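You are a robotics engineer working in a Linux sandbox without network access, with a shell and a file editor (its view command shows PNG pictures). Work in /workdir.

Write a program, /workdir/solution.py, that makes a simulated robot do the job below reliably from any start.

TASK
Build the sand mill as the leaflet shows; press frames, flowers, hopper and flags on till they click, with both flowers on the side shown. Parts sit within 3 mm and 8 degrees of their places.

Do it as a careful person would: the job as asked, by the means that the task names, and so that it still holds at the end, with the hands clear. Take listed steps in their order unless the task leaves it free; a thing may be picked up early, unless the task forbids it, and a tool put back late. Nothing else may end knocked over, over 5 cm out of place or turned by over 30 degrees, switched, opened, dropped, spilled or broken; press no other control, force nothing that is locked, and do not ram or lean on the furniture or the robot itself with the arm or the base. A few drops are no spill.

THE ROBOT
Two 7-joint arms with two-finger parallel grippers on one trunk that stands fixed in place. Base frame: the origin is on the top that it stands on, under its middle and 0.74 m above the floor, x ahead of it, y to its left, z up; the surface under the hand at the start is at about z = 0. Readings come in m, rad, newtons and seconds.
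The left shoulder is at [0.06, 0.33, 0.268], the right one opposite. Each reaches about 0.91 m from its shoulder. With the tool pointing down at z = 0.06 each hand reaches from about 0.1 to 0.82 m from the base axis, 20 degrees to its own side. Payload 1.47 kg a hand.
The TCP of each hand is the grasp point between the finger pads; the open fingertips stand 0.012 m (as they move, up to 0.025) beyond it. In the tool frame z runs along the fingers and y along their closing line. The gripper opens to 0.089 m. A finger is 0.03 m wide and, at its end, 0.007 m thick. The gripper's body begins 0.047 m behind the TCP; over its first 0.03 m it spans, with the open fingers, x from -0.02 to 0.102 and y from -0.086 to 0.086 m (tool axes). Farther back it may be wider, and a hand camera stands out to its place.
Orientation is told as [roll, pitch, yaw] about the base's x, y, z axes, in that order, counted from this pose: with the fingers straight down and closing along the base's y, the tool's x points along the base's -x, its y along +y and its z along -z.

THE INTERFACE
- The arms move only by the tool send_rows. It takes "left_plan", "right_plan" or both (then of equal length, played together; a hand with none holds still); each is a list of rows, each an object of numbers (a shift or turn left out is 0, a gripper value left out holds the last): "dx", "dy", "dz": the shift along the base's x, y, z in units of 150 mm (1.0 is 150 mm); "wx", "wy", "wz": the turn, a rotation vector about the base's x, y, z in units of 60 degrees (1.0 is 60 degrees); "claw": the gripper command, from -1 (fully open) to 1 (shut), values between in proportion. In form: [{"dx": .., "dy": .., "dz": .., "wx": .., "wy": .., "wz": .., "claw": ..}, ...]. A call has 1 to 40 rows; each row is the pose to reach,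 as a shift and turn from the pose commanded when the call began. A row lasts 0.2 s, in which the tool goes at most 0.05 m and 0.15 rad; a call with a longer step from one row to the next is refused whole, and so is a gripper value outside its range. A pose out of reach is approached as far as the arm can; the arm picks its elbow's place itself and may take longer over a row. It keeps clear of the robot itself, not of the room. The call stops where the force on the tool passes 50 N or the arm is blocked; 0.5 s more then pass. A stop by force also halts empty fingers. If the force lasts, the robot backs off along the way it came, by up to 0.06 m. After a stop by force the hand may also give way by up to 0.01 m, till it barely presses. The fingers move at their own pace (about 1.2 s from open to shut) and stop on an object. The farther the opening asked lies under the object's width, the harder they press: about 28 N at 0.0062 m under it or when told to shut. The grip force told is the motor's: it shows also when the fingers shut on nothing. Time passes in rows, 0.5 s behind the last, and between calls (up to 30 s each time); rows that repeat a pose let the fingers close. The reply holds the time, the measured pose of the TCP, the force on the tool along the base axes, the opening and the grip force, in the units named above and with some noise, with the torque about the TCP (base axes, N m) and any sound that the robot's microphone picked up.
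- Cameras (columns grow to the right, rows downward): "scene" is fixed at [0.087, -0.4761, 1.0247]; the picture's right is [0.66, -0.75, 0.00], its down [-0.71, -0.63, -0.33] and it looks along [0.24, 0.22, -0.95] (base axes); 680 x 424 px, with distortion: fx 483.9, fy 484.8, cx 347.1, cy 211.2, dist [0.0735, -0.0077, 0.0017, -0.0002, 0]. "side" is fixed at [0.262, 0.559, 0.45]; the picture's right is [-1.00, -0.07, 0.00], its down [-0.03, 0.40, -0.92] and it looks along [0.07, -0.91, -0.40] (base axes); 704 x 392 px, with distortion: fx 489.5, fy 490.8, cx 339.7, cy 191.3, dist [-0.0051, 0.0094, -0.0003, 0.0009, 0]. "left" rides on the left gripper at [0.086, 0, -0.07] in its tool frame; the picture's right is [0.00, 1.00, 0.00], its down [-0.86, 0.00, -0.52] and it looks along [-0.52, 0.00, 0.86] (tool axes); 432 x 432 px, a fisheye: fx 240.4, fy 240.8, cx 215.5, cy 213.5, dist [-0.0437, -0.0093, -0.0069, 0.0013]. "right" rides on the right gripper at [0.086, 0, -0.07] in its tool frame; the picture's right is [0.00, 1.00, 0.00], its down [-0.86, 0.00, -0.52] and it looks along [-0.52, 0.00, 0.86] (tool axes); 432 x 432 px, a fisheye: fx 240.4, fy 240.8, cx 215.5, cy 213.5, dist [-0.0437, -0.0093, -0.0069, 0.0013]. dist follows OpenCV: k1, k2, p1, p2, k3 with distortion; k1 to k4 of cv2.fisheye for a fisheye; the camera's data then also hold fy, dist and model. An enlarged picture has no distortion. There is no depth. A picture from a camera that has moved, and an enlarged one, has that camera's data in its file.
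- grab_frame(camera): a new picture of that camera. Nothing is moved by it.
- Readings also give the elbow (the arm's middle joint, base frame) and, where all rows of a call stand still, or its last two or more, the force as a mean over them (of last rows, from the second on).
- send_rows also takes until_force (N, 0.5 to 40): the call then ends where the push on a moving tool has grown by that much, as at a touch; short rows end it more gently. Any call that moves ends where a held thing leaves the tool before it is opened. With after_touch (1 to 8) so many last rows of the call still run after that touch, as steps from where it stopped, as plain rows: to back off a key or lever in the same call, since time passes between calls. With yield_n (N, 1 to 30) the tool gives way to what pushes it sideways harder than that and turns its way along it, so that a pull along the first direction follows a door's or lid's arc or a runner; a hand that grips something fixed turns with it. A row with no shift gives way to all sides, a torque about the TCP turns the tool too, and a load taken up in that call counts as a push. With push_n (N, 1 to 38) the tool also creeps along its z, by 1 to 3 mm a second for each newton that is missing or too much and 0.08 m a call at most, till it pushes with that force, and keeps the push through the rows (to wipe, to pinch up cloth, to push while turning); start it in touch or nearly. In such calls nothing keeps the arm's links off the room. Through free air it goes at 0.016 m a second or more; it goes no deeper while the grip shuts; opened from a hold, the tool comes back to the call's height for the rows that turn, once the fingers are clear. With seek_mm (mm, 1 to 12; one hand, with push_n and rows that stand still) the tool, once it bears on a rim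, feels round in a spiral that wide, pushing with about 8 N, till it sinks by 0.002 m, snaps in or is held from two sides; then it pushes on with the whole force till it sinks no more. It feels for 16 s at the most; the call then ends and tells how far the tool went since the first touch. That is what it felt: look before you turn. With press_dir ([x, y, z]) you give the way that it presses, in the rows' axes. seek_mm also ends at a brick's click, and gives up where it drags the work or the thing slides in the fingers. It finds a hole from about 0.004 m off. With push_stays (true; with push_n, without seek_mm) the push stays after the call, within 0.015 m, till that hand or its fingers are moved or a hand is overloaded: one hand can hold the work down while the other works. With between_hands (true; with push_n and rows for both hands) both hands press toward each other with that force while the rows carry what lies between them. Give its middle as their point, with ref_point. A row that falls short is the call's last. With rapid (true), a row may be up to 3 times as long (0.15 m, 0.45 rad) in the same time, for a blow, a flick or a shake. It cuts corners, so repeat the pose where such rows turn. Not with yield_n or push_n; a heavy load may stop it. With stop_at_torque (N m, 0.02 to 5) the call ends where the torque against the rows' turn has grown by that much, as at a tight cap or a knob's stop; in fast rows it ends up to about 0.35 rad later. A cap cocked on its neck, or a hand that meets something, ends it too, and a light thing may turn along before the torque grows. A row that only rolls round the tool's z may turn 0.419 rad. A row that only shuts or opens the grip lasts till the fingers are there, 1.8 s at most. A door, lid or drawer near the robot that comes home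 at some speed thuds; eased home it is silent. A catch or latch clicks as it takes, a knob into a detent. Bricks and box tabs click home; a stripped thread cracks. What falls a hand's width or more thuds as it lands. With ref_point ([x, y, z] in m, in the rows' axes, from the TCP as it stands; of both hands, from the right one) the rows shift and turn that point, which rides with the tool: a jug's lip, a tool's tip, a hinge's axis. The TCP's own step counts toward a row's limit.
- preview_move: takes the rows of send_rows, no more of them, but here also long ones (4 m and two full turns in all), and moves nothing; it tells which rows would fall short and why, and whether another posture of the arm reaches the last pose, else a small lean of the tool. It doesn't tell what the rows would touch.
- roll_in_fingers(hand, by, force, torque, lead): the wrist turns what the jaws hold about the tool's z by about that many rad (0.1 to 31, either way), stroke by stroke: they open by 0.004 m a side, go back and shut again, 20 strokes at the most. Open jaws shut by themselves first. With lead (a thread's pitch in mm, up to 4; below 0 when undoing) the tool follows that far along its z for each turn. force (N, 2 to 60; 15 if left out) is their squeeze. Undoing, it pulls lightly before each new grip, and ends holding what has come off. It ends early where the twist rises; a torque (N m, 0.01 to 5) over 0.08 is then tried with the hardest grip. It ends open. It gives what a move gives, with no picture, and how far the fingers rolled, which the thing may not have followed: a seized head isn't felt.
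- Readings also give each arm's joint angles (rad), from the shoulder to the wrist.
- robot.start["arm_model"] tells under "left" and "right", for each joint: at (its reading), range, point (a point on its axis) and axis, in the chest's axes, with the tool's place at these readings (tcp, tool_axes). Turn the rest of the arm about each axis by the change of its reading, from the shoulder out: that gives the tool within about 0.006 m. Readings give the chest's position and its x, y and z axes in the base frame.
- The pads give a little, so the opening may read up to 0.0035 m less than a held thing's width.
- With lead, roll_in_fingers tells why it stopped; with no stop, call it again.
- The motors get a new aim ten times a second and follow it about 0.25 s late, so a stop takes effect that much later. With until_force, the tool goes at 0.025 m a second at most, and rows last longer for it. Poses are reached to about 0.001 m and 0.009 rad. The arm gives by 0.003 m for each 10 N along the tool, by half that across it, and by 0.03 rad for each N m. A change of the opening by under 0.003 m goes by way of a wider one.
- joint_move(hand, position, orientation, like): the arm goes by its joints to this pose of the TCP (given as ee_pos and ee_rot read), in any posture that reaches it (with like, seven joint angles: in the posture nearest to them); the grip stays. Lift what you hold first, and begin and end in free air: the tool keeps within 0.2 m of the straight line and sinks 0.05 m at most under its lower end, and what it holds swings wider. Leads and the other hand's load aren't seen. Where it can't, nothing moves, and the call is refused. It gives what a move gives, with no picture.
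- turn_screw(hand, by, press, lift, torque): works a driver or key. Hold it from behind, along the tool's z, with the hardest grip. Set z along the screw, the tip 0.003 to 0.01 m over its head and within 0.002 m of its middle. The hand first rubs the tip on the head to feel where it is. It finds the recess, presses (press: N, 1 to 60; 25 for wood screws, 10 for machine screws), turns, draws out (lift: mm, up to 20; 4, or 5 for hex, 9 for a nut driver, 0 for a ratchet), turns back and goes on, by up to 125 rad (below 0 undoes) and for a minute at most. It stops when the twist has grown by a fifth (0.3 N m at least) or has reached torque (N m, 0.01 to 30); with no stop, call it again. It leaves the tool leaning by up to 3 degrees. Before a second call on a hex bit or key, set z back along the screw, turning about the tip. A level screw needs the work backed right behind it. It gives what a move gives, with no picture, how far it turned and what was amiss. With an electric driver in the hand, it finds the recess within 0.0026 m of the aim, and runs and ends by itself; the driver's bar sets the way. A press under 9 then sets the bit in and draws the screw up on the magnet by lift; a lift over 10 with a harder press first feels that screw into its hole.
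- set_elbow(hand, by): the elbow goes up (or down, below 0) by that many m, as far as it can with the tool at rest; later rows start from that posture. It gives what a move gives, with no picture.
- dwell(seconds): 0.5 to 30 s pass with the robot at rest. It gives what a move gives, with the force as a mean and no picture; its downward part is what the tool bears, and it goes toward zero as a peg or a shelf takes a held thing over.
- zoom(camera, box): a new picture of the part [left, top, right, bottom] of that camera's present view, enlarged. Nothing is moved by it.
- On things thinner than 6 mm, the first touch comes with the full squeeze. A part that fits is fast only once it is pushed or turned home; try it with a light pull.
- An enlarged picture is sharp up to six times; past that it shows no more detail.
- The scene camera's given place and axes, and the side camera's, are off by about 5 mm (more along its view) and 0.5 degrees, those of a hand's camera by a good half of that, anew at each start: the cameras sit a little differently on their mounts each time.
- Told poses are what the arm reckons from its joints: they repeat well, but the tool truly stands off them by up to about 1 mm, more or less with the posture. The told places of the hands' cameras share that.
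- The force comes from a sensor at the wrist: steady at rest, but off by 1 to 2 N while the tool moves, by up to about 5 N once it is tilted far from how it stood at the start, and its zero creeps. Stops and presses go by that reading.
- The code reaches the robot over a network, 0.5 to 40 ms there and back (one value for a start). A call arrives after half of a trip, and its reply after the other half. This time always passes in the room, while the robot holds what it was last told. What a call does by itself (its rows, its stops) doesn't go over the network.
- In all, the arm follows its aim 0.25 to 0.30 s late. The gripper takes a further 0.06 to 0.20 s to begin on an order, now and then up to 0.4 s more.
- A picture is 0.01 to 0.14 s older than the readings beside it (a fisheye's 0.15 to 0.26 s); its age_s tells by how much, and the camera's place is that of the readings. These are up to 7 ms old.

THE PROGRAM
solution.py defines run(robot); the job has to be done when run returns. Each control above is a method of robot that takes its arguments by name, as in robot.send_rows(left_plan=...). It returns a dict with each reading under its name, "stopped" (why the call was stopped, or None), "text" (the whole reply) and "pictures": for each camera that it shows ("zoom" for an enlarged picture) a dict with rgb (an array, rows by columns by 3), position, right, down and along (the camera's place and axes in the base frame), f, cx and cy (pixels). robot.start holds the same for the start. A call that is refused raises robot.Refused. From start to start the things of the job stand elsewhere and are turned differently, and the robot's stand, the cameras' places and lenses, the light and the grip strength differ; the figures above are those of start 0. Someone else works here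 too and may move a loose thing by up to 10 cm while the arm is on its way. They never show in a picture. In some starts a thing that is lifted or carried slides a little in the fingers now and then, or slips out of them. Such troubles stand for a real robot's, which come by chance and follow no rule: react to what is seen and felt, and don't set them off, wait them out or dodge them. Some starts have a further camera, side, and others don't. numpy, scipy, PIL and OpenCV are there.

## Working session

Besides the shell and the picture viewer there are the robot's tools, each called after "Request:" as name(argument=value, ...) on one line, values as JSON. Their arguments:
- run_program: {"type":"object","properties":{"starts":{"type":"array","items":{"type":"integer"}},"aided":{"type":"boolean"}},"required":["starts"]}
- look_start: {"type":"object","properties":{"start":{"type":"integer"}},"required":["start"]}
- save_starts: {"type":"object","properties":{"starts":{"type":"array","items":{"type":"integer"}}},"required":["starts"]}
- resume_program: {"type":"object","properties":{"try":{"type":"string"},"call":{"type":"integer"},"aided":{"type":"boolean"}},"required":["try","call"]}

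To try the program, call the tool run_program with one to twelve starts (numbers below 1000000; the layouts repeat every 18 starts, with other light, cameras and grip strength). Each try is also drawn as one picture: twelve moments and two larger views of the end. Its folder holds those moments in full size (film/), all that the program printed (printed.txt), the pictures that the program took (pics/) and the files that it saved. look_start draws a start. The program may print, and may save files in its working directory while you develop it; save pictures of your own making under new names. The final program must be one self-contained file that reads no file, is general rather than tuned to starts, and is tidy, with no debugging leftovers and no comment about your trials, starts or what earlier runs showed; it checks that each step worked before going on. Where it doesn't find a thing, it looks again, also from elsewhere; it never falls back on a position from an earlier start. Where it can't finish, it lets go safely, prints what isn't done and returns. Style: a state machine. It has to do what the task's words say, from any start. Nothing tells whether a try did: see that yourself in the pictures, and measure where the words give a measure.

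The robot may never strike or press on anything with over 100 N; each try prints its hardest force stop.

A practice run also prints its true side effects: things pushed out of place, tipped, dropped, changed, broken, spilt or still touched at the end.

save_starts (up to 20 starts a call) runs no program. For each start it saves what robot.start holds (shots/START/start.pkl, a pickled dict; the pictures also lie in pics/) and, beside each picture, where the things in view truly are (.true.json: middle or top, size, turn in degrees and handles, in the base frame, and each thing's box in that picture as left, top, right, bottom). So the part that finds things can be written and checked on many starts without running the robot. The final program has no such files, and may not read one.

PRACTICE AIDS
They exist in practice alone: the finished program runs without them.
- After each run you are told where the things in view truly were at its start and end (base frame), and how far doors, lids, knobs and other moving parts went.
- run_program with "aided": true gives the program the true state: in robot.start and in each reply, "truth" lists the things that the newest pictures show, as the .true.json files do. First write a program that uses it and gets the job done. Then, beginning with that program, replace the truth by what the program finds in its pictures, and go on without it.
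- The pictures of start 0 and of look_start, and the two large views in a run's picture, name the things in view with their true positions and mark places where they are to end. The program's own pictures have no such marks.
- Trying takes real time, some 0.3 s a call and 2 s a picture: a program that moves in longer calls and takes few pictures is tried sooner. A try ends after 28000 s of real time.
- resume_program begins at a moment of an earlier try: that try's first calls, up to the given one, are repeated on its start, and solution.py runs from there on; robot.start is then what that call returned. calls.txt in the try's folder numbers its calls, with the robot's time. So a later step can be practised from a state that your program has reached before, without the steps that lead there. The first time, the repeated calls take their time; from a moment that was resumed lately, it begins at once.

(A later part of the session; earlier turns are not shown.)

```bash
cd /workdir && cat src/k_plan.py
```

```text
# ---------------------------------------------------------------------------
# Planning: which hand takes a part by which grasp, and where to
# ---------------------------------------------------------------------------

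BACK = 60 * MM    # a hand comes and leaves so far along its fingers
HOVER = 45 * MM   # a held part starts its way in so far before it meets anything
STRADDLE = 44 * MM   # open so wide, the fingers pass a flower and still stand on a plate


@dataclass
class Errand:
    """A part to be fetched for a seat, or without one to be set aside."""

    part: Part
    hand: Hand
    grasp: Grasp
    seat: Seat = None
    handed_over: bool = False
    cost: float = 0.0
    failures: int = 0


def backed(tool, by=BACK):
    return tool @ shift(z=-by)


def lean(tool):
    return math.acos(np.clip(-tool[2, 2], -1, 1))


def grippers_apart(a, b):
    """Whether two grasps leave each other room to come and go."""
    if a.tool[:3, 2] @ b.tool[:3, 2] > 0.75:
        return False
    for one, other in ((a, b), (b, a)):
        balls = balls_at(inv(one.tool) @ other.tool, box_balls(gripper_boxes(other.opening), 9 * MM))
        if (box_distance(swept_boxes(one.opening, BACK), balls[:, :3]) < balls[:, 3]).any():
            return False
    return True


class Planner:
    """Plans for one part among the other things as they stand, with that share of the usual room round the gripper."""

    def __init__(self, world, hands, part, room=1.0):
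        self.world, self.part, self.room = world.without(part), part, room * (0.5 if world.tight else 1)
        self.points = self.world.points()
        self.spaces = {hand: Space(self.world, hand) for hand in hands}

    def clear(self, tool, width, back=0.0):
        """Whether the gripper touches nothing at that pose and on its way back."""
        boxes = swept_boxes(width, back, self.room)
        corners = apply(tool, box_corners(boxes))
        if corners[:, 2].min() < -1.2 * MM or self.world.wall_gaps(corners).min() < 0:
            return False
        points = self.points[((self.points > corners.min(0)) & (self.points < corners.max(0))).all(1)]
        points = apply(inv(tool), points)[:, None]
        return not ((points > boxes[..., 0]) & (points < boxes[..., 1])).all(2).any()

    def fits(self, tool, grasp, way):
        """Whether the gripper has room to come and close at that pose, and to carry the part along the way."""
        return (self.clear(tool, grasp.opening, BACK)
                and all(self.clear(moved(tool, way * share), grasp.width) for share in (0, 0.3, 0.6, 1)))

    def strain(self, hand, width, poses):
        """How awkward and how tight a way through the poses is for a hand at that opening."""
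        space = self.spaces[hand]
        space.tool = hand.tool_balls(width)
        path = space.work(poses)
        if path is None:
            return math.inf
        return hand.arm.strain(path).max() + max(0, 0.8 - space.spare(path, at_work=True).min() / (20 * MM))

    def lift(self):
        """The way up that takes the part above its neighbours."""
        around = np.linalg.norm((self.points - self.part.middle)[:, :2], axis=1) < self.part.kind.radius + 30 * MM
        return EZ * min(0.13, max(self.points[around, 2].max(initial=0) - self.part.skin[:, 2].min(), 0) + HOVER)

    def picks(self, grasps, useful=lambda hand, grasp, twin: True):
        """The grasps, and the errands that lift the part by a useful twin of them, roughly the best first."""
        lift, setbacks = self.lift(), self.part.setbacks
        twins = [(grasp.cost + 1.5 * lean(self.part.pose @ twin.tool) ** 2 + 0.05 * RANDOM.random()
                  + sum(twin.likeness(errand.grasp) for errand in setbacks), twin, grasp)
                 for grasp in grasps for twin in grasp.twins(self.part)]
        twins.sort(key=lambda entry: entry[0])
        options = ((cost, twin, grasp, hand) for cost, twin, grasp in twins
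                   if lean(tool := self.part.pose @ twin.tool) < 65 * DEG and self.fits(tool, twin, lift)
                   for hand in self.spaces if useful(hand, grasp, twin))
        for cost, twin, grasp, hand in itertools.islice(options, 500):
            tool = self.part.pose @ twin.tool
            strain = self.strain(hand, twin.opening, [backed(tool), tool, moved(tool, lift)])
            strain += 0.4 * sum(errand.hand is hand for errand in setbacks)
            if strain < math.inf:
                yield grasp, Errand(self.part, hand, twin, cost=cost + strain)

    def may_press(self, hand, seat):
        """Whether the other hand can back this one up at the seat, if that is needed."""
        return not seat.backed or seat.local[0, 3] * hand.arm.mirror > 0 and self.backing(hand.other, seat) is not None

    def placing(self, hand, grasp, seat):
        """The cost and the part's pose for the best way to seat it by that grasp."""
        if not self.may_press(hand, seat):
            return math.inf, None
        goal, way = self.world.seated(seat).pose, self.world.way_out(seat) * (seat.free + HOVER)
        if seat.kind.folds in (1, 2):
            goals = goal @ seat.kind.twins
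        else:
            upright = heading(goal[2]) - heading(-grasp.tool[:, 2])
            goals = [goal @ turn(EZ * (upright + angle * DEG)) for angle in range(0, 360, 30)]
        best = math.inf, None
        for goal in sorted(goals, key=lambda T: lean(T @ grasp.tool)):
            tool = goal @ grasp.tool
            cost = 3 * lean(tool)
            if cost < min(best[0], 4.5) and self.fits(tool, grasp, way):
                cost += self.strain(hand, grasp.opening, [moved(tool, way), tool, backed(tool)])
                best = (cost, goal) if cost < best[0] else best
        return best

    def backing(self, hand, seat):
        """The pose in which a hand can hold the mill against the push on a seat, or None."""
        return next((tool for tool in backing_poses(self.world.site, seat) if self.clear(backed(tool, 4 * MM), 0, BACK)
                     and self.strain(hand, 0, [backed(tool), tool]) < math.inf), None)

    def direct(self, seat):
        """The best errand that takes the part to the seat in one hand, or None."""
        placings = {(hand, grasp): self.placing(hand, grasp, seat)[0]
                    for hand in self.spaces for grasp in GRASPS[seat.kind] if grasp.seats}
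        picks = self.picks([grasp for grasp in GRASPS[seat.kind] if grasp.seats],
                           lambda hand, grasp, twin: placings[hand, grasp] < math.inf)
        errands = (replace(errand, seat=seat, cost=errand.cost + placings[errand.hand, grasp]) for grasp, errand in picks)
        return min(itertools.islice(errands, 16), key=lambda errand: errand.cost, default=None)

    def takings(self, hand, seat):
        """The grasps by which a hand can seat the part, the best first."""
        costs = {grasp: grasp.cost + self.placing(hand, grasp, seat)[0] for grasp in GRASPS[seat.kind] if grasp.seats}
        grasps = [grasp for grasp in sorted(costs, key=costs.get) if costs[grasp] < math.inf]
        return [twin for grasp in grasps for twin in grasp.twins(self.part)[::1 if seat.kind.folds else 3]]

    def meeting(self, giver, given, takings):
        """A grasp for the other hand and the part's pose for a handover, or None."""
        taker = giver.other
        places = lattice((0.26, 0.32, 0.38), np.arange(-0.16, 0.17, 0.04), (0.12, 0.2, 0.28, 0.37)).reshape(-1, 3)
        places = places[self.spaces[giver].things.query(places)[0] > 0.1]
        turns = np.array([pose(axes=R) for R in Rotation.random(1000, RANDOM).as_matrix()])
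        for taken in itertools.islice((grasp for grasp in takings if grippers_apart(given, grasp)), 4):
            grasps = {giver: given, taker: taken}
            ease = sum((turns @ grasp.tool)[:, :3, 2] @ (0, hand.arm.mirror, -1) for hand, grasp in grasps.items())
            poses = np.array([moved(axes, RANDOM.choice(places)) for axes in turns[np.argsort(-ease)[:16]] for _ in range(3)])
            costs = 2 * poses[:, 2, 3] + sum(self.spaces[hand].strains(backed(poses @ grasp.tool, 1.5 * BACK))
                                             for hand, grasp in grasps.items())
            for T in poses[np.argsort(costs)[:min(8, np.isfinite(costs).sum())]]:
                giving, taking = T @ given.tool, T @ taken.tool
                paths = {giver: self.spaces[giver].work([giving, backed(giving, 1.5 * BACK)]),
                         taker: self.spaces[taker].work([backed(taking, 1.5 * BACK), taking])}
                if all(path is not None and self.spaces[hand].spare(path).min() > 0 for hand, path in paths.items()) and all(
                        ball_gaps(hand.arm.balls(path), hand.other.balls(paths[hand.other])).min() > 30 * MM
                        for hand, path in paths.items()):
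                    return taken, T
        return None

    def handed_over(self, seat, grasps):
        """An errand that lifts the part by one of the grasps and takes it to the seat by way of the other hand, or None."""
        takings = {hand: self.takings(hand.other, seat) for hand in self.spaces}
        picks = self.picks(grasps, lambda hand, _, twin: any(grippers_apart(twin, grasp) for grasp in takings[hand]))
        for errand in sorted((errand for _, errand in itertools.islice(picks, 6)), key=lambda errand: errand.cost):
            if self.meeting(errand.hand, errand.grasp, takings[errand.hand]):
                return replace(errand, seat=seat, handed_over=True)
        return None

    def spots(self, hand, grasp):
        """Free places on the table, best in reach of both hands, where the hand can put the part down.

        If the grasp does not let it lie, the part is let go leaning or standing.
        """
        kind, site = self.part.kind, self.world.site
        places = lattice(np.arange(0.1, 0.5, 0.02), np.arange(self.world.low[1] + 0.11, 0.3, 0.02)).reshape(-1, 2)
        feet = np.concatenate([circle(0.1) + h.arm.shoulder[:2] for h in hand.rig.hands] + [circle(0.1)])
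        filled = np.r_[self.points[:, :2], apply(site, BASE.skin * 1.3)[:, :2], feet]
        room = cKDTree(filled[spread(filled, 5 * MM)]).query(places)[0] - kind.radius
        costs = (np.linalg.norm(places - (0.28, -0.05), axis=1) + 0.4 * np.linalg.norm(places - self.part.middle[:2], axis=1)
                 - 3 * np.minimum(room, 0.04))
        places = places[[i for i in np.argsort(costs) if room[i] > 10 * MM]]
        places = places[np.sort(spread(places, 0.05))[:30]]
        lying = laid_down(kind, self.part.pose)
        for share in (0, 0.4, 1):
            T = turn(share * swing((lying @ grasp.tool)[:3, 2], -EZ)) @ lying
            T = moved(T, -np.r_[apply(T, kind.middle)[:2], apply(T, kind.corners)[:, 2].min()])
            lowest = apply(T @ grasp.tool, box_corners(swept_boxes(grasp.opening)))[:, 2].min()
            T = moved(T, EZ * np.clip(1 * MM - lowest, 0, 15 * MM))
            for place in places:
                tools = [shift(*place) @ turn(EZ * yaw * DEG) @ T @ grasp.tool for yaw in range(0, 360, 45)]
                strains = [self.strain(hand, grasp.opening, [moved(tool, HOVER * EZ), tool, backed(tool)])
                           if self.fits(tool, grasp, HOVER * EZ) else math.inf for tool in tools]
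                if min(strains) < math.inf:
                    yield tools[np.argmin(strains)] @ inv(grasp.tool)

    def spot(self, hand, grasp):
        """Where to put the part down, if possible so that one hand can take it from there to its seat; or None."""
        kind, spots = self.part.kind, list(itertools.islice(self.spots(hand, grasp), 10))
        seat = next((seat for seat in self.world.open_seats if seat.kind is kind and kind not in (BASE, FLAG)), None)
        handy = (T for T in spots if seat and Planner(self.world.before(seat), self.spaces, Part(kind, laid_down(kind, T))).direct(seat))
        return next(itertools.chain(handy, spots), None)

    def aside(self, grasps):
        """An errand that lifts the part by one of the grasps and sets it aside, or None."""
        if self.part.asides > (3 if self.world.tight else 1) or self.part.in_holder and self.part.kind is not FLOWER:
            return None
        errands = sorted((errand for _, errand in itertools.islice(self.picks(grasps), 6)), key=lambda errand: errand.cost)
        return next((errand for errand in errands if next(self.spots(errand.hand, errand.grasp), None) is not None), None)


def lies_on(part, under):
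    """Whether some of the part is straight above the other."""
    skin, below = part.skin, under.skin
    pairs = cKDTree(skin[:, :2]).sparse_distance_matrix(cKDTree(below[:, :2]), 1.5 * MM, output_type="ndarray")
    return len(pairs) > 0 and skin[pairs["i"], 2].mean() > below[pairs["j"], 2].mean()


def errand_for(world, hands, part, seat):
    """The errand that gets the part to its seat, or else to a free place from where it may get there; or None."""
    planner = Planner(world, hands, part)
    if seat and not any(planner.takings(hand, seat) for hand in hands):
        return None
    usual, odd = GRASPS[part.kind], ODD_GRASPS[part.kind]
    errand = planner.aside(usual) if len(part.setbacks) >= 2 + 3 * part.asides else None
    errand = errand or seat and (planner.direct(seat) or planner.handed_over(seat, usual)) or planner.aside(usual)
    if errand or not world.tight:
        return errand
    return seat and part.kind is not FLAG and planner.handed_over(seat, odd) or planner.aside(odd)


def freeing_errand(world, hands, part, seat=None, depth=2):
    """The errand for the part, or else one that clears away what hinders it; or None."""
    hindrances = [other for other in world.loose if other is not part and other.kind is FLAG and lies_on(other, part)]
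    errand = None if hindrances else errand_for(world, hands, part, seat)
    if errand or not depth:
        return errand
    if not hindrances:
        def distance(other):
            return min(norm(other.middle - part.middle), 0.4 * norm(other.middle - world.seated(seat).middle) if seat else 1)

        around = sorted((other for other in world.loose if other is not part and distance(other) < 0.12), key=distance)
        groups = [[other] for other in around] + [around] * (len(around) > 1)
        hindrances = next((group for group in groups if errand_for(world.without(*group), hands, part, seat)), [])
    clearing = (freeing_errand(world, hands, other, depth=depth - 1) for other in hindrances)
    return next(filter(None, clearing), None) or errand_for(world, hands, part, seat)


def reseating_errand(world, hands, seat):
    """The best way to take hold of a seated part once more, or None."""
    part = world.seated(seat)
    planner = Planner(world.but(seats=[other for other in world.seats if other is not seat]), hands, part)
    grasps = WAIST_GRASPS if seat.kind is SHORT_FRAME else [grasp for grasp in GRASPS[seat.kind] if grasp.seats]
    errands = []
    for grasp in (twin for grasp in grasps for twin in grasp.twins(part)):
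        tool = part.pose @ grasp.tool
        if lean(tool) < 80 * DEG and planner.fits(tool, grasp, 3 * MM * world.way_out(seat)):
            for hand in (hand for hand in hands if planner.may_press(hand, seat)):
                strain = planner.strain(hand, grasp.opening, [backed(tool), tool])
                errands.append(Errand(part, hand, grasp, seat, cost=grasp.cost + strain))
    return min((errand for errand in errands if errand.cost < math.inf), key=lambda errand: errand.cost, default=None)


def backing_poses(site, seat):
    """Poses in which shut fingertips hold the mill against the push on a seat, the best first.

    For a flower they stand against the short end of its axle, for a flag just over the roof's other end.
    """
    x, _, z = seat.local[:3, 3]
    if seat.kind is FLOWER:
        touch = pose((-36 * MM, 0, z), np.c_[EZ, -EY, EX])
        stances, aside = ((20, 0, 13), (30, 0, 14), (30, 90, 6.5), (30, -90, 6.5)), 3.5
    else:
        end = -np.sign(x)
        touch = pose((46 * MM * end, -25 * MM, z + 0.8 * MM), np.c_[EX * end, -EY * end, -EZ])
        stances, aside = ((40, 90, 7), (40, -90, 7), (30, 90, 7), (30, -90, 7)), 0
    return [site @ touch @ turn(EZ * roll * DEG) @ turn(EY * -pitch * DEG) @ shift(-edge * MM, aside * MM, -tip_reach(0))
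            @ turn(EZ * spin * DEG) for roll in (0, 30, -30) for pitch, spin, edge in stances]


def plate_end(site, seat, end):
    """The pose in which the lower corners of both fingertips touch the top of a plate at its +x or -x end."""
    touch = pose(seat.local[:3, 3] + (46.5 * MM * end, 0, 12 * MM), np.c_[-EX * end, EY * end, -EZ])
    return site @ touch @ turn(EY * 72 * DEG) @ shift(15 * MM, 0, -tip_reach(STRADDLE))


def crowding(world):
    """The loose parts that lie where the mill is to be, or too near it to be picked up once it has grown."""
    footprint = cKDTree(apply(world.site, BASE.skin)[:, :2])
    parts = []
    for part in world.loose:
        if part.kind is not BASE:
            x, y, _ = np.abs(apply(inv(world.site), part.middle))
            by_tower = math.hypot(max(x - 0.05, 0), max(y - 0.03, 0)) < 0.07 and part.kind not in (TALL_FRAME, BIG_WHEEL)
            if by_tower or footprint.query(part.skin[:, :2])[0].min() < 5 * MM:
                parts.append(part)
    return parts


def workable(world, hands):
    """Whether the hands have room for the flowers, the tools and the flags at the world's site."""
    tools = [part for part in world.loose if part.kind in (RAKE, SPADE)]
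    for seat in world.seats:
        if seat.kind in (FLOWER, RAKE, SPADE, FLAG):
            planner = Planner(world.before(seat).but(loose=tools), hands, world.seated(seat))
            if not any(planner.placing(hand, grasp, seat)[0] < math.inf for hand in hands[seat.kind is not FLAG:]
                       for grasp in GRASPS[seat.kind] if grasp.seats):
                return False
    return True


def choose_site(world, hands, base):
    """Where to build: where the base lies if that will do, or else close by with the flowers' side to the right."""
    sites = [shift(x, base.pose[1, 3] + y) @ turn(EZ * -90 * DEG)
             for x in np.arange(0.24, 0.41, 0.02) for y in np.arange(-0.08, 0.09, 0.02)]
    if abs(wrap(heading(base.pose[:, 0]) + 90 * DEG)) < 15 * DEG:
        sites.append(base.pose)
    fixed = world.but(loose=[]).points()
    fixed = cKDTree(fixed[fixed[:, 2] < 0.05, :2])
    options = []
    for site in sites:
        crowd = crowding(world.but(site=site))
        room = fixed.query(apply(site, BASE.skin[::5])[:, :2])[0].min()
        if room > (0 if site is base.pose else 10 * MM) and not any(part.kind in (SHORT_FRAME, RAKE, SPADE) for part in crowd):
            cost = norm(gap(site, base.pose)[0]) + abs(site[0, 3] - 0.32) + 0.1 * (len(crowd) + (site is not base.pose))
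            options.append((cost, world.but(site=site).without(base, *crowd)))
    for _, option in sorted(options, key=lambda entry: entry[0]):
        if workable(option, hands):
            return option.site
    raise Lost("there is no room to build the mill")


def next_errand(world, hands):
    """What to do next for the first open seat. Parts that there is no way to fetch are forgotten, to be found anew."""
    seat = world.open_seats[0]
    crowd = crowding(world) if len(world.mill) <= 1 else []
    wanted = [(part, None) for part in crowd] or [(part, seat) for part in world.loose if part.kind is seat.kind]
    for depth, world.tight in itertools.product((0, 2), (False, True)):
        errands = [errand for part, goal in wanted if (errand := freeing_errand(world, hands, part, goal, depth))]
        if errands:
            return min(errands, key=lambda errand: (errand.seat is None, errand.handed_over, errand.cost))
    world.loose = [part for part in world.loose if part.kind is BASE or all(part is not other for other, _ in wanted)]
    raise Lost(f"no way was found to fetch the {seat.kind.name}")
```

```bash
cd /workdir && cat src/m_job.py
```

```text
# ---------------------------------------------------------------------------
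# The job
# ---------------------------------------------------------------------------

MOST_TROUBLES = 24
NUDGES = 1.2 * MM * np.array([0 * EX, EX, -EX, EY, -EY])   # where to feel for a socket
# A joint that comes open is heard, not seen. So these kinds are pressed in turn till all have clicked again:
# the floor and the roof for the frames under them, the others for themselves.
MENDING = [FLOOR, ROOF, FLOOR, HOPPER, ROOF, FLOOR, SHORT_FRAME, FLOOR, FLAG, ROOF, FLOOR, FLOWER, ROOF, FLOOR]


class State(Enum):
    SURVEY = auto()
    PLAN = auto()
    PICK_UP = auto()
    HAND_OVER = auto()
    PUT_DOWN = auto()
    INSERT = auto()
    INSPECT = auto()
    PRESS_HOME = auto()
    RESEAT = auto()
    RECOVER = auto()
    FINISH = auto()


class Job:
    """The state machine. Each state's method does its step, checks it and returns the next state."""

    def __init__(self, robot):
        self.rig = Rig(robot)
        self.hands = self.rig.hands
        self.world = World([hand.first_view for hand in self.hands] + [View(robot.start["pictures"]["scene"], Camera())])
        self.eyes = Eyes(self.rig, self.world)
        self.errand = None
        self.suspects = [seat for kind in MENDING for seat in self.world.seats if seat.kind is kind]
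        self.straightened = []
        self.troubles = 0

    def run(self, state):
        while state:
            try:
                state = getattr(self, state.name.lower())()
            except Trouble as trouble:
                print(f"{state.name}: {trouble}")
                self.troubles += 1
                self.eyes.stale |= isinstance(trouble, Lost)
                state = State.RECOVER if self.troubles < MOST_TROUBLES else State.FINISH

    # Steps that the states share

    def open_joints(self):
        return max(0, sum(seat.filled and seat.clicks for seat in self.world.seats) - self.rig.clicks)

    def with_load(self):
        """The next state while a hand holds the errand's part."""
        if self.errand.failures > 2:
            self.errand.seat = None
        if self.errand.seat is None or self.errand.part.kind is BASE:
            return State.PUT_DOWN
        return State.HAND_OVER if self.errand.handed_over else State.INSERT

    def enter(self, hand, poses):
        """Go to the first of the poses, to work along the others."""
        path = reach(self.world, hand, poses)
        hand.exit = poses[0]
        return path

    def leave(self, hand, step=10 * MM):
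        hand.glide(hand.exit, step)
        hand.exit = None

    def close_on(self, hand, part, grasp):
        """Feel in to the grasp and shut the fingers on the part."""
        tool = part.pose @ grasp.tool
        hand.glide(backed(tool, 40 * MM))
        if hand.feel(tool, 4, 3 * MM) > 3 * MM:
            raise Trouble(f"the fingers met something on their way to the {part.kind.name}")
        hand.grip(0)
        if not grasp.closed_at(hand.width):
            hand.grip(grasp.opening)
            raise Trouble(f"the fingers did not close on the {part.kind.name}")
        hand.load, hand.hold = part, grasp.slew @ inv(hand.pose) @ part.pose

    def let_go(self, hand, opening, back=BACK):
        hand.grip(opening)
        hand.load, hand.exit = None, backed(hand.pose, back)
        hand.lift_off(opening)
        self.leave(hand)

    def back_up(self, hand, seat):
        """Set a hand's shut fingertips where they hold the mill against the push on a seat."""
        tool = Planner(self.world, self.hands, None).backing(hand, seat)
        hand.grip(0)
        self.enter(hand, [backed(tool), tool])
        hand.glide(backed(tool, 30 * MM))
        tool = self.eyes.inspect(hand, seat.bearers[0])[1] @ inv(self.world.site) @ tool
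        hand.glide(backed(tool, 6 * MM), 5 * MM)
        hand.glide(tool, 0.7 * MM)
        return hand

    def push(self, ways, most, done, still=None):
        """Push with each hand its way, without drifting and ever harder, till it is done. One hand may just hold still."""
        self.rig.call("dwell", seconds=0.5)
        pushes = [Push(hand, way) for hand, way in ways.items()]
        active = [push for push in pushes if push.hand is not still]
        for _ in range(18):
            force = min(push.force for push in active)
            if done() or force > 0.85 * most or max(push.depth for push in active) > 7 * MM:
                break
            load = min(1.35 * force + 1.2, most - 1)
            for push in active:
                push.advance()
            self.rig.step({push.hand: push.aim(load) for push in pushes})

    def press(self, hand, seat, backer):
        """Press the held part into its seat till it clicks."""
        way, snaps = -self.world.way_out(seat), self.rig.snaps
        ways = {hand: way, backer: -way} if seat.kind is FLOWER else {hand: way}
        self.push(ways, 16 if seat.kind is TALL_FRAME else 5, lambda: self.rig.snaps > snaps, backer)
        if seat.kind is FLOWER:
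            self.rig.step({h: h.pose for h in ways})

    # The states

    def survey(self):
        self.eyes.survey()
        world = self.world
        if any(hand.load for hand in self.hands):
            return self.with_load()
        if not world.mill:
            base = next(part for part in world.loose if part.kind is BASE)
            world.site = choose_site(world, self.hands, base)
            if world.site is base.pose:
                world.loose.remove(base)
                world.seats[0].filled = True
        return State.PLAN

    def plan(self):
        self.world.tight = False
        if self.world.open_seats:
            self.errand = next_errand(self.world, self.hands)
            return State.PICK_UP
        if self.open_joints() and self.suspects:
            return State.RESEAT if self.suspects[0].clicks else State.PRESS_HOME
        return State.FINISH

    def pick_up(self):
        part, hand, grasp = self.errand.part, self.errand.hand, self.errand.grasp
        planner = Planner(self.world, self.hands, part, room=0.3)
        tool, lift = part.pose @ grasp.tool, planner.lift()
        hand.grip(grasp.opening)
        self.enter(hand, [backed(tool), tool, moved(tool, lift)])
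        planned = part.pose
        self.eyes.locate(hand, part)
        part.pose = part.kind.nearest_twin(part.pose, planned)
        grasp = min(grasp.twins(part), key=lambda twin: norm(gap(tool, part.pose @ twin.tool)[1]))
        if part.kind.miss(part.pose, planned)[1] > 25 * DEG or not planner.fits(part.pose @ grasp.tool, grasp, lift):
            raise Trouble(f"seen from close by, the {part.kind.name} needs another grasp")
        self.close_on(hand, part, grasp)
        self.world.loose.remove(part)
        hand.exit = moved(hand.aim, lift)
        hand.glide(moved(hand.aim, 25 * MM * EZ), 5 * MM)
        self.leave(hand, 20 * MM)
        return self.with_load()

    def hand_over(self):
        part, giver, taker = self.errand.part, self.errand.hand, self.errand.hand.other
        planner = Planner(self.world, self.hands, part)
        given = replace(self.errand.grasp, tool=inv(giver.hold))
        meeting = planner.meeting(giver, given, planner.takings(taker, self.errand.seat))
        if not meeting:
            raise Trouble(f"the hands cannot meet with the {part.kind.name}")
        grasp, part.pose = meeting
        giving, taking = part.pose @ given.tool, part.pose @ grasp.tool
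        taker.grip(grasp.opening)
        reach(self.world, giver, [giving, backed(giving, 1.5 * BACK)])
        self.enter(taker, [backed(taking, 1.5 * BACK)])
        taker.glide(backed(taking, 45 * MM))
        part.pose = self.eyes.offered(taker)
        if norm(gap(taking, part.pose @ grasp.tool)[1]) > 15 * DEG:
            raise Trouble(f"the {part.kind.name} has turned in the fingers")
        self.close_on(taker, part, grasp)
        self.errand = replace(self.errand, hand=taker, grasp=grasp, handed_over=False)
        taker.exit = None
        self.let_go(giver, given.opening, 1.5 * BACK)
        return State.INSERT

    def put_down(self):
        part, hand, seat = self.errand.part, self.errand.hand, self.errand.seat
        grasp = replace(self.errand.grasp, tool=inv(hand.hold))
        part.pose = hand.pose @ hand.hold
        goal = self.world.site if seat else Planner(self.world, self.hands, part).spot(hand, grasp)
        if goal is None:
            raise Trouble(f"there is no place to put the {part.kind.name} down")
        tool = goal @ grasp.tool
        self.enter(hand, [moved(tool, HOVER * EZ), tool, backed(tool)])
        hand.feel(moved(tool, -1 * MM * EZ), 3, 2 * MM)
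        part.pose = laid_down(part.kind, hand.pose @ hand.hold)
        part.asides += 1
        self.world.loose.append(part)
        self.let_go(hand, grasp.opening)
        self.eyes.locate(hand, part)
        if seat:
            self.world.loose.remove(part)
            self.world.site, seat.filled = part.pose, True
        return State.PLAN

    def insert(self):
        world, hand, seat = self.world, self.errand.hand, self.errand.seat
        grasp = replace(self.errand.grasp, tool=inv(hand.hold))
        goal = Planner(world, self.hands, hand.load, room=0.5).placing(hand, self.errand.grasp, seat)[1]
        if goal is None:
            self.errand.seat = None
            raise Trouble(f"the {hand.name} hand cannot get the {seat.kind.name} to its seat")
        site, way = world.site, world.way_out(seat)
        seat.local = inv(site) @ goal

        def tool(out):
            return moved(site @ seat.local, way * out) @ inv(hand.hold)

        path = self.enter(hand, [tool(seat.free + HOVER), tool(0), backed(tool(0))])
        pieces = [(seat.kind, moved(goal, way * seat.free))] + [world.seated(bearer).piece for bearer in seat.bearers[-2:]]
        self.eyes.watch(hand.other, pieces, hand.balls(path))
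        for out in (15 * MM, 4 * MM):
            hand.glide(tool(seat.free + out), 5 * MM)
            site = self.eyes.sight(hand, seat, site)
            if abs(gap(inv(grasp.tool), hand.hold)[1][1]) > 6 * DEG:
                self.errand.grasp = replace(grasp, tool=inv(hand.hold))
                raise Trouble(f"the {seat.kind.name} has turned in the fingers")
        backer = self.back_up(hand.other, seat) if seat.backed else None
        hand.exit, snaps = tool(seat.free + HOVER), self.rig.snaps
        for nudge in NUDGES if seat.kind in (RAKE, SPADE) else NUDGES[:1]:
            hand.glide(moved(tool(seat.free + 2 * MM), nudge), 1 * MM)
            if hand.feel(moved(tool(seat.drop or 2 * MM), nudge)) < (4 if self.rig.snaps > snaps else 1.5) * MM:
                break
        else:
            raise Trouble(f"the {seat.kind.name} caught on its way in")
        if seat.clicks:
            self.press(hand, seat, backer)
        seat.filled = True
        self.let_go(hand, grasp.opening)
        if backer:
            self.leave(backer)
        if seat.clicks and self.rig.snaps == snaps:
            self.suspects.insert(0, seat)
            return State.RESEAT
        return State.INSPECT

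    def inspect(self):
        seat = self.errand.seat
        part, site = self.eyes.inspect(self.errand.hand, seat)
        off, angle = seat.kind.miss(part.pose, site @ seat.local)
        if seat.bearers[0].kind is BASE:
            self.world.site = laid_down(BASE, site)
        if off < 2.8 * MM and angle < 7 * DEG:
            return State.PLAN
        if not seat.clicks or off > 5 * MM:
            self.world.loose.append(part)
            seat.filled = False
        elif seat not in self.straightened:
            self.straightened.append(seat)
            self.suspects.insert(0, seat)
            return State.RESEAT
        raise Trouble(f"the {seat.kind.name} sits {off / MM:.1f} mm and {angle / DEG:.0f} degrees off")

    def press_home(self):
        """Press on both ends of a plate at once, so that the frames under it click again."""
        seat, tools = self.suspects.pop(0), {}
        for hand in self.hands:
            tool = moved(plate_end(self.world.site, seat, hand.arm.mirror), 4 * MM * EZ)
            hand.grip(STRADDLE)
            self.enter(hand, [backed(tool), tool])
            hand.glide(backed(tool, 30 * MM))
            tools[hand] = self.eyes.inspect(hand, seat)[0].pose @ inv(self.world.seated(seat).pose) @ tool
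        for hand, tool in tools.items():
            hand.glide(tool, 4 * MM)
        for _ in range(14 if seat.kind is FLOOR else 1):
            heard = self.rig.snaps + self.rig.pops
            self.rig.step({hand: moved(tool, -2 * MM * EZ) for hand, tool in tools.items()})
            self.push(dict.fromkeys(tools, -EZ), 18 if seat.kind is FLOOR else 6, lambda: not self.open_joints())
            self.rig.step({hand: moved(hand.pose, 3 * MM * EZ) for hand in tools}, relax=True)
            if not self.open_joints() or self.rig.snaps + self.rig.pops == heard:
                break
        for hand in self.hands:
            self.leave(hand)
        return State.PLAN

    def reseat(self):
        """Draw a part a little way out of its seat, turn it straight and press it in again."""
        self.errand = reseating_errand(self.world, self.hands, self.suspects.pop(0))
        if not self.errand:
            return State.PLAN
        hand, grasp, seat = self.errand.hand, self.errand.grasp, self.errand.seat
        tool = self.errand.part.pose @ grasp.tool
        hand.grip(grasp.opening)
        self.enter(hand, [backed(tool), tool])
        hand.glide(backed(tool, 40 * MM))
        part, site = self.eyes.inspect(hand, seat)
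        self.close_on(hand, part, grasp)
        twist = EZ * gap(part.pose, seat.kind.nearest_twin(site @ seat.local, part.pose))[1]
        try:
            backer = self.back_up(hand.other, seat) if seat.backed else None
            hand.glide(moved(hand.aim, 2.5 * MM * self.world.way_out(seat), twist), 1 * MM)
            self.press(hand, seat, backer)
        finally:
            self.let_go(hand, grasp.opening)
        if backer:
            self.leave(backer)
        return State.INSPECT

    def recover(self):
        """Get the hands out, then try again, put the load down or look the table over."""
        for hand in self.hands:
            if hand.load and not self.errand.grasp.closed_at(hand.width):
                hand.load, self.eyes.stale = None, True
                hand.grip(self.errand.grasp.opening)
            if hand.exit is not None:
                hand.exit, way_out = None, hand.exit
                hand.glide(way_out, 10 * MM)
        if self.errand:
            self.errand.part.setbacks += (self.errand,)
        if not any(hand.load for hand in self.hands):
            return State.SURVEY if self.eyes.stale else State.PLAN
        self.errand.failures += 1
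        if self.errand.failures % 2 == 0 and self.eyes.stale:
            return State.SURVEY
        return self.with_load()

    def finish(self):
        """Lay down what is still held, take the hands clear and tell what is left undone."""
        for hand in self.hands:
            with contextlib.suppress(Trouble):
                if hand.exit is not None:
                    self.leave(hand)
                if hand.load:
                    self.errand.seat = None
                    self.put_down()
            with contextlib.suppress(Trouble):
                if hand.load:
                    hand.feel(moved(hand.aim, -hand.aim[2, 3] * EZ), step=5 * MM)
                    self.let_go(hand, hand.width + 10 * MM)
                if self.world.site is not None:
                    visit(self.world, hand, perches(self.world, hand))
        for seat in self.world.open_seats:
            print(f"Not done: the {seat.kind.name} is not in its place")
        if self.open_joints():
            print(f"Not done: {self.open_joints()} of the joints did not click")
        return None


def run(robot):
    Job(robot).run(State.SURVEY)
```

```bash
cd /workdir && cat src/l_look.py src/f_hand.py
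```

```text
# ---------------------------------------------------------------------------
# Looking
# ---------------------------------------------------------------------------

IN_FINGERS = (2, 0.5, 3, 0.7, 2.5, 2)             # how a held part may be off, in the tool's axes
IN_MILL = (1.5, 1.5, 0.3, 0.03, 0.03, 1)          # how the parts of the mill may be off together
OTHER_ARM = (1.5, 1.5, 1.5, 0.2, 0.2, 0.2)        # how one arm may be off the other
# For each hand the stations of a survey: x of the spot looked at and the azimuth of the look.
STATIONS = {"left": ((0.4, 0), (0.2, 150), (0.2, -140), (0.33, -70)),
            "right": ((0.2, -150), (0.4, 20), (0.18, 140), (0.33, -50))}


class Eyes:
    """Keeps the world's model true to the pictures."""

    def __init__(self, rig, world):
        self.rig, self.world = rig, world
        self.surveys = 0
        self.stale = True   # whether something has gone astray since the last survey

    def close_views(self, points, worker=None, margin=8 * MM):
        """Enlarged views of the points from both hands. Places in them count as the working hand reckons them."""
        views = []
        for hand in self.rig.hands:
            view = self.rig.close_view(hand, points, margin)
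            if view:
                view.sigma = OTHER_ARM if hand.other is worker else view.sigma
                views.append(view)
        return views

    def peer(self, points):
        """Bring a hand to where it looks at the points from close by, and take enlarged views of them."""
        target, cover = points.mean(0), triangles_of(part.piece for part in self.world.mill)
        for hand in sorted(self.rig.hands, key=lambda hand: norm(hand.arm.shoulder - target) + bool(hand.load)):
            tools = (hand.looking(target, azimuth, elevation, distance) for distance in (0.26, 0.36)
                     for elevation in (60, 75) for azimuth in (0, -50, 50, -100, 100, 180))
            if visit(self.world, hand, (tool for tool in tools if hand.view_from(tool).shows(points, cover).mean() > 0.7)):
                break
        return self.close_views(points)

    def stations(self):
        """Take the hands from station to station over the table, and yield the hand that has got to one."""
        world, (left, right) = self.world, self.rig.hands
        middle = (world.low[1] + 0.35) / 2
        visit(world, left, [left.looking(np.array([0.3, 0.25, 0]), azimuth, 70, 0.48) for azimuth in (-20, 20, -60)])
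        for hand, ys in ((right, np.linspace(middle, world.low[1] + 0.2, 4)), (left, np.linspace(0.3, middle + 0.1, 4))):
            for y, (x, azimuth) in zip(ys, STATIONS[hand.name]):
                azimuth += 50 * self.surveys
                if visit(world, hand, [hand.looking(np.array([x, y, 0]), azimuth + aside, elevation, 0.46 / math.sin(elevation * DEG))
                                       for aside in (0, 30, -30, 60, -60) for elevation in (72, 62)]):
                    yield hand

    def green_view(self, hand, view):
        """An enlarged picture of the largest green patch in a hand's view."""
        boxes = cv2.connectedComponentsWithStats(view.mask("green").astype(np.uint8))[2][1:]
        if not len(boxes):
            return []
        left, top, width, height, _ = boxes[boxes[:, 4].argmax()].tolist()
        box = np.clip([left - 12, top - 12, left + width + 12, top + height + 12], 0, view.size[0])
        return [self.rig.picture("zoom", hand, box=box.tolist())]

    def calibrate(self, base, wide, close):
        """Learn how the hands' cameras sit, from the base seen from all round and from each hand's own fingers."""
        bodies = [body_of(base, 5)] + [Body([(FINGERS, hand.first_pose)], (0.3, 0.2, 0.4, 0.2, 0.2, 0.2), only_in=hand.first_view)
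                                       for hand in self.rig.hands]
        for views, reach in ((wide, 8 * MM), (close, 3 * MM), (close, 1.5 * MM)):
            fit(bodies, views + [hand.first_view for hand in self.rig.hands], reach=reach,
                cameras=[hand.camera for hand in self.rig.hands])
            bodies[0] = second_thoughts(BASE, bodies[0].pose, views, [])
        base.pose = bodies[0].pose

    def survey(self):
        """Look the whole table over, and find the mill and the loose parts."""
        world, wide, close = self.world, [], []
        for hand in self.stations():
            wide.append(self.rig.wide_view(hand))
            close += [] if world.fixtures else self.green_view(hand, wide[-1])
        self.surveys += 1
        if len(wide) < 4:
            raise Lost("the hands could not get round the table")
        if not world.fixtures:
            world.low, world.high = table_corners(wide)
        region = (VOLUME[..., 2] < 0.11) & (world.wall_gaps(VOLUME) > 0) & (VOLUME[..., 0] > world.low[0]) & (VOLUME[..., 1] < 0.55)
        for hand in self.rig.hands:
            region &= np.linalg.norm((VOLUME - hand.arm.shoulder)[..., :2], axis=-1) > 0.07
        for leaflet in world.fixtures[:1]:
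            behind, aside, _ = np.moveaxis(apply(turn(EY * -30 * DEG) @ inv(leaflet.pose), VOLUME), -1, 0)
            region &= (behind < -8 * MM) | (np.abs(aside) > 0.21)
        for part in world.mill:
            region |= np.linalg.norm(VOLUME - part.middle, axis=-1) < 0.1
        if not world.fixtures:
            base = Finder(wide, region).find(BASE)
            if not base:
                raise Lost("the base was not found")
            self.calibrate(base, wide, close)
            world.loose = [base]
        finder = Finder(wide, region, self.close_views)
        self.take_stock(finder)
        if not world.fixtures:
            self.find_fixtures(finder)
        self.stale = False

    def take_stock(self, finder):
        """Keep what is still where it was, and search for the rest of the kit."""
        world = self.world
        if world.mill and not finder.confirms(world.mill[0], world.mill[1:]):
            base = finder.find(BASE)
            if not base:
                raise Lost("the base was not found")
            world.site = finder.found.pop().pose
        sure = [part for part in world.mill + world.loose
                if finder.confirms(part, [other for other in world.things if norm(other.middle - part.middle) > 0])]
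        doubtful = [seat for seat in world.seats
                    if seat.filled and not any(norm(part.middle - world.seated(seat).middle) == 0 for part in sure)]
        for part in sure:
            finder.note(part)
        world.loose = [part for part in world.loose if part in sure]
        known = [part.kind for part in world.mill + world.loose + [hand.load for hand in self.rig.hands if hand.load]]
        peer = self.peer if world.fixtures else None
        finds = [(kind, finder.find(kind, peer)) for kind in KIT for _ in range(kind.count - known.count(kind))]
        world.loose += [part for _, part in finds if part]
        for seat in doubtful:
            stray = finder.find(seat.kind)
            if stray and norm(stray.middle - world.seated(seat).middle) > 22 * MM:
                world.loose.append(stray)
                seat.filled = False
        missing = [kind.name for kind, part in finds if not part]
        if missing and (self.surveys < 2 or not world.fixtures):
            raise Lost("not found: " + ", ".join(missing))

    def find_fixtures(self, finder):
        """Place the leaflet, the holders of the frames and of the tools, and whatever else stands about."""
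        world = self.world
        holders = []
        for holder, kinds, span in ((RACK, (TALL_FRAME, SHORT_FRAME), 148 * MM), (STAND, (SPADE, RAKE), 66 * MM)):
            places = [part.pose[:3, 3] * (1, 1, 0) for part in world.loose if part.kind in kinds]
            if norm(np.ptp(places, axis=0) - EY * span) > 15 * MM:
                world.loose = [part for part in world.loose if part.kind not in kinds]
                raise Lost(f"the {holder.name} was not found")
            holders.append(Part(holder, pose(np.mean(places, 0))))
        world.fixtures = [finder.leaflet(world.loose[0])] + holders
        finder.note(world.fixtures[0])
        world.clutter = finder.clutter((0.16, world.low[1] + 0.03), world.high - 0.03)
        world.ground = 0.0

    def measure(self, bodies, views, others, may_roll=True):
        """Fit the bodies, and make sure that the pictures do show them there. All but the first may be hidden."""
        first = bodies[0]
        for reach in (3 * MM, 7 * MM):
            fit(bodies, views, others, reach)
            if first.pieces[0][0] is FLAG:
                first.pieces = [(FLAG, rolled_right(first.pose, views, others, may_roll))]
            cover = triangles_of([piece for body in bodies for piece in body.pieces] + others)
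            doubtful = [body for body in bodies if (body is first or body.points > 60)
                        and body.score < max(0.42, 1.05 - colour_share(body.pieces, views, cover))]
            if not doubtful:
                return
        raise Lost(f"the {doubtful[0].pieces[0][0].name} is not where it was expected")

    def locate(self, hand, part):
        """Measure a loose part's pose anew for the hand that is above it. If that fails, the part is forgotten."""
        self.world.loose.remove(part)
        views, others = self.close_views(part.skin, hand, 12 * MM), [other.piece for other in self.world.things]
        body = body_of(part)
        self.measure([body], views, others)
        if part.kind is not FLAG:
            body = second_thoughts(part.kind, body.pose, views, others)
        part.pose = body.pose
        self.world.loose.append(part)

    def held(self, hand, views, others):
        """A hand's part as a body for a fit. If it fits badly, it may have slid in the fingers or swung between them."""
        kind, pads = hand.load.kind, hand.pose @ shift(z=15 * MM)

        def body(angle=0, slide=(0, 0, 0)):
            slip = pose(np.array(slide) * MM) @ turn(EY * angle * DEG, 15 * MM * EZ)
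            return Body([(kind, hand.pose @ slip @ hand.hold)], IN_FINGERS, pads)

        def score(*slip):
            trial = body(*slip)
            fit([trial], views, others, 3 * MM)
            return trial.score

        if (unmoved := score()) > 0.62:
            return body()
        slips = itertools.product((0, -10, 10, -20, 20), ((0, 0, 0), (0, 0, 6), (-6, 0, 0), (6, 0, 0)))
        scores = {(): unmoved + 0.1, **{slip: score(*slip) for slip in slips}}
        return body(*max(scores, key=scores.get))

    def offered(self, hand):
        """The pose of the part that the other hand holds out, as this hand reckons it."""
        giver = hand.other
        views = self.close_views(apply(giver.pose @ giver.hold, giver.load.kind.skin), hand, 12 * MM)
        body = self.held(giver, views, [])
        body.sigma = np.hypot(body.sigma, 1)
        self.measure([body], views, [])
        giver.hold = inv(giver.pose) @ body.pose
        return body.pose

    def bearers(self, seat, site):
        """What bears a seat as a body, and the rest of the mill."""
        filled = [other for other in self.world.seats if other.filled]
        body = Body([(other.kind, site @ other.local) for other in seat.bearers], IN_MILL, pose((site @ seat.local)[:3, 3]))
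        return body, [(other.kind, site @ other.local) for other in filled if other not in seat.bearers and other is not seat]

    def sight(self, hand, seat, site):
        """Measure how a hand holds its part. Returns the site that the seat's bearers tell."""
        points = np.concatenate([apply(T, seat.kind.skin) for T in (hand.pose @ hand.hold, site @ seat.local)])
        views, (bearers, rest) = self.close_views(points, hand, 30 * MM), self.bearers(seat, site)
        held = self.held(hand, views, bearers.pieces + rest)
        self.measure([held, bearers], views, rest, may_roll=False)
        hand.hold = inv(hand.pose) @ held.pose
        return bearers.pose @ inv(seat.bearers[0].local)

    def inspect(self, hand, seat):
        """Measure the part that should be in a seat. Returns it, and the site that its bearers tell."""
        part, (bearers, rest) = self.world.seated(seat), self.bearers(seat, self.world.site)
        body = Body([part.piece], (2, 2, 2, 3, 3, 3))
        self.measure([body, bearers], self.close_views(part.skin, hand, 30 * MM), rest)
        return Part(seat.kind, body.pose), bearers.pose @ inv(seat.bearers[0].local)

    def watch(self, hand, pieces, avoid):
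        """Put a hand where it sees the pieces well, from another side than the working hand does."""
        worker = hand.other
        points = np.concatenate([apply(T, kind.skin[spread(kind.skin, kind.radius / 5)]) for kind, T in pieces])
        target = points.mean(0)
        cover = np.r_[triangles_of(pieces + near(self.world.things, target, 0.2)),
                      apply(worker.pose, box_triangles(gripper_boxes(worker.width)))]
        own = box_triangles(gripper_boxes(hand.width)[:-2])
        first_ray = unit(target - (worker.pose @ worker.mount)[:3, 3])

        def merit(tool):
            view = hand.view_from(tool)
            view.balls, ray = worker.arm.balls(worker.posture), target - view.eye
            ahead = unit(ray) @ view.pose[:3, 2] > math.cos(20 * DEG)
            crossing = min(0.8, norm(np.cross(unit(ray), first_ray)))
            return ahead * view.shows(points, np.r_[cover, apply(tool, own)]).mean() * crossing / max(0.35, norm(ray))

        tools = [hand.looking(target + 25 * MM * EZ, azimuth, elevation, distance) for azimuth in (-90, -60, -120, -30, -150, -5)
                 for elevation in (20, 32, 45) for distance in (0.34, 0.26, 0.42)]
        merits = np.array([merit(tool) for tool in tools])
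        present = 1.4 * merit(hand.pose)
        visit(self.world, hand, [tools[i] for i in np.argsort(-merits) if merits[i] > present], avoid)


# ---------------------------------------------------------------------------
# Driving the robot
# ---------------------------------------------------------------------------

OUT_OF_REACH = "out of reach"


class Trouble(Exception):
    """A step did not go as planned."""


class Lost(Trouble):
    """Something is not where it was thought to be."""


class Refusal(Trouble):
    """The robot would not do as it was told."""


class Hand:
    """One arm with its gripper and camera."""

    def __init__(self, rig, name):
        self.rig, self.name = rig, name
        start = rig.robot.start
        self.arm = Arm(start["arm_model"][name], pose(start["chest position"], np.array(start["chest axes"]).T))
        self.camera = Camera()
        self.first_view, self.first_pose = View(start["pictures"][name], self.camera), self.pose
        self.mount = inv(self.pose) @ self.first_view.told
        self.aim = self.pose
        self.exit = None                         # while it is in among things, the pose by which it gets out
        self.load, self.hold = None, np.eye(4)   # the part in the fingers, and its pose in the tool frame

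    def reading(self, what):
        return np.array(self.rig.readings[f"{self.name}_{what}"], float)

    @property
    def other(self):
        return self.rig.hands[self is self.rig.hands[0]]

    @property
    def pose(self):
        return pose(self.reading("ee_pos"), Rotation.from_euler("xyz", self.reading("ee_rot")).as_matrix()) @ TOOL_DOWN

    @property
    def posture(self):
        return self.reading("joint angles")

    @property
    def width(self):
        return float(np.clip(self.reading("width"), 0, WIDE_OPEN))

    @property
    def force(self):
        return self.reading("wrist_force")

    def tool_balls(self, width):
        """Balls that hold the gripper at that opening and its load, in the tool frame."""
        balls = box_balls(gripper_boxes(width), 36 * MM)
        if self.load:
            skin = apply(self.hold, self.load.kind.skin)
            balls = np.r_[balls, [(*point, 10 * MM) for point in skin[spread(skin, 20 * MM)]]]
        return balls

    def balls(self, postures=None):
        """Balls that hold arm, gripper and load in all those postures, or as they are now."""
        postures = self.posture if postures is None else postures
        tool = balls_at(self.arm.tool_at(postures), self.tool_balls(self.width))
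        return np.concatenate([self.arm.balls(postures), tool], -2).reshape(-1, 4)

    def looking(self, target, azimuth, elevation, distance):
        """The tool's pose that lets the camera look at the target. The azimuth counts toward the hand's own side."""
        axes = (turn(EZ * azimuth * DEG * -self.arm.mirror) @ turn(EY * elevation * DEG))[:3, [1, 2, 0]]
        return pose(target - axes[:, 2] * distance, axes) @ inv(self.mount)

    def view_from(self, tool):
        """What the camera's geometry would be with the tool at that pose."""
        view = self.first_view.copy()
        view.told = tool @ self.mount
        return view

    def rows(self, poses, width=None):
        """The poses as an argument of send_rows."""
        plan = []
        for T in poses:
            by, vector = gap(self.aim, T)
            plan.append(dict(zip(("dx", "dy", "dz", "wx", "wy", "wz"), np.r_[by / 0.15, vector / (60 * DEG)].tolist())))
            if width is not None:
                plan[-1]["claw"] = float(np.clip(1 - 2 * width / WIDE_OPEN, -1, 1))
        return {f"{self.name}_plan": plan}

    def lift_off(self, width):
        """End a push: let the strain go where the tool stands, and back away along the fingers."""
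        poses = [self.pose, self.pose @ shift(z=-4 * MM), self.pose @ shift(z=-10 * MM)]
        self.aim = self.pose if self.rig.call("send_rows", **self.rows(poses, width))["stopped"] else poses[-1]

    def glide(self, goal, step=15 * MM, width=None, **options):
        """Go straight to the goal. Tells whether a touch that the options wait for ended it."""
        for _ in range(6):
            poses = line(self.aim, goal, step, 0.1)
            stopped = self.rig.call("send_rows", **self.rows(poses[:40], width), **options)["stopped"]
            if not stopped:
                self.aim = poses[:40][-1]
                if len(poses) <= 40:
                    return False
            elif "as much as was asked" in stopped:
                way = unit(gap(self.aim, goal)[0])
                self.aim = moved(self.aim, way * (gap(self.aim, self.pose)[0] @ way))
                return True
            else:
                self.aim = self.pose
                if self.load or "left the tool" not in stopped:
                    break
        raise (Refusal if stopped == OUT_OF_REACH else Lost)(f"the {self.name} hand was stopped: {stopped}")

    def feel(self, goal, force=3, step=1 * MM):
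        """Go gently toward the goal till the tool touches something. Tells how much of the way is left."""
        self.glide(goal, step, until_force=force)
        return norm(gap(self.aim, goal)[0])

    def grip(self, width):
        self.rig.call("send_rows", **self.rows([self.aim] * 2, width))

    def jump(self, posture, goal):
        """Go by the joints to the goal, in about that posture."""
        angles = Rotation.from_matrix((goal @ TOOL_DOWN)[:3, :3]).as_euler("xyz")
        reply = self.rig.call("joint_move", hand=self.name, position=goal[:3, 3].tolist(),
                              orientation=angles.tolist(), like=np.asarray(posture).tolist())
        self.aim = self.pose if reply["stopped"] else goal
        if reply["stopped"]:
            raise Lost(f"the {self.name} arm was stopped: {reply['stopped']}")


class Push:
    """A hand's push in one direction, from where it is aimed at the start."""

    def __init__(self, hand, way):
        self.hand, self.way = hand, way
        self.start, self.onward = hand.aim, 0.0
        self.free_force, self.free_moment = hand.force, hand.reading("moment")

    @property
    def force(self):
        return max(0.0, (self.free_force - self.hand.force) @ self.way)

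    @property
    def depth(self):
        return gap(self.start, self.hand.pose)[0] @ self.way

    def advance(self):
        """Aim a little farther. Empty fingers also roll, till both bear alike."""
        hand = self.hand
        self.onward = max(self.depth, self.onward if self.force < 0.6 else -math.inf) + 0.4 * MM
        if not hand.load:
            axis = unit(np.cross(hand.pose[:3, 1], self.way))
            roll = 0.03 * (hand.reading("moment") - self.free_moment) @ axis
            self.start = turn(axis * roll, apply(self.start, (-15 * MM, 0, tip_reach(hand.width)))) @ self.start

    def aim(self, load):
        """The aim at which the yielding arm keeps to its line while its fingertips push with that load."""
        hand, T = self.hand, moved(self.start, self.way * self.onward)
        return moved(T, *hand.arm.give(hand.posture, self.way * load, T[:3, 2] * tip_reach(hand.width)))


class Rig:
    """The robot: its newest readings, its hands and its cameras."""

    def __init__(self, robot):
        self.robot = robot
        self.readings = dict(robot.start)
        self.snaps = self.pops = 0   # how often joints were heard to click, and to come open again
        self.at_rest = True
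        self.hands = [Hand(self, "left"), Hand(self, "right")]

    @property
    def clicks(self):
        return self.snaps - self.pops

    def call(self, control, **arguments):
        try:
            reply = getattr(self.robot, control)(**arguments)
        except self.robot.Refused as refusal:
            raise Refusal(f"{control} was refused: {refusal}") from None
        self.readings.update(reply)
        heard = " ".join(re.findall("heard:.*", reply["text"]))
        self.snaps += heard.count("snap") + heard.count("click")
        self.pops += heard.count("pop")
        self.at_rest = control in ("dwell", "zoom", "grab_frame")
        if OUT_OF_REACH in reply["text"] and not reply["stopped"]:
            return {**reply, "stopped": OUT_OF_REACH}
        return reply

    def step(self, aims, relax=False):
        """Take some hands at once to aims close by, and let the forces settle. They may first let their strain go."""
        plans = {}
        for hand, aim in aims.items():
            plans.update(hand.rows([hand.pose if relax else aim, aim, aim]))
        stopped = self.call("send_rows", **plans)["stopped"]
        for hand, aim in aims.items():
            hand.aim = hand.pose if stopped else aim

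    def view(self, picture, hand):
        own, other = (apply(h.pose, box_triangles(gripper_boxes(h.width)[:end], 1 * MM))
                      for h, end in ((hand, -2), (hand.other, None)))
        balls = [h.arm.balls(h.posture) for h in self.hands]
        return View(picture, hand.camera, np.r_[own, other], np.concatenate(balls + [TRUNK_BALLS]))

    def picture(self, control, hand, **arguments):
        if not self.at_rest:
            self.call("dwell", seconds=0.5)
        pictures = self.call(control, camera=hand.name, **arguments)["pictures"]
        return self.view(next(iter(pictures.values())), hand)

    def wide_view(self, hand):
        view = self.picture("grab_frame", hand)
        view.balance()
        return view

    def close_view(self, hand, points, margin=8 * MM):
        """An enlarged view of the points from a hand's camera, or None if it does not look their way."""
        lens = hand.view_from(hand.pose)
        rays = apply(inv(lens.pose), points)
        rays = rays[(unit(rays)[:, 2] > math.cos(50 * DEG)) & (unit(rays)[:, 1] < 0.5)]
        if len(rays) < 0.4 * len(points):
            return None
        slopes = rays[:, :2] / rays[:, 2:]
        middle, half = (slopes.min(0) + slopes.max(0)) / 2, np.ptp(slopes, axis=0).max() / 2 + margin / rays[:, 2].mean()
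        ends = lens.project(apply(lens.pose, [(*(middle + (0, side * half)), 1) for side in (-1, 1)]), rim=np.inf)
        box = np.clip([ends[:, 0].mean() - 12, ends[0, 1], ends[:, 0].mean() + 12, ends[1, 1] + 1], 0, lens.size[0])
        return self.picture("zoom", hand, box=box.astype(int).tolist())
```

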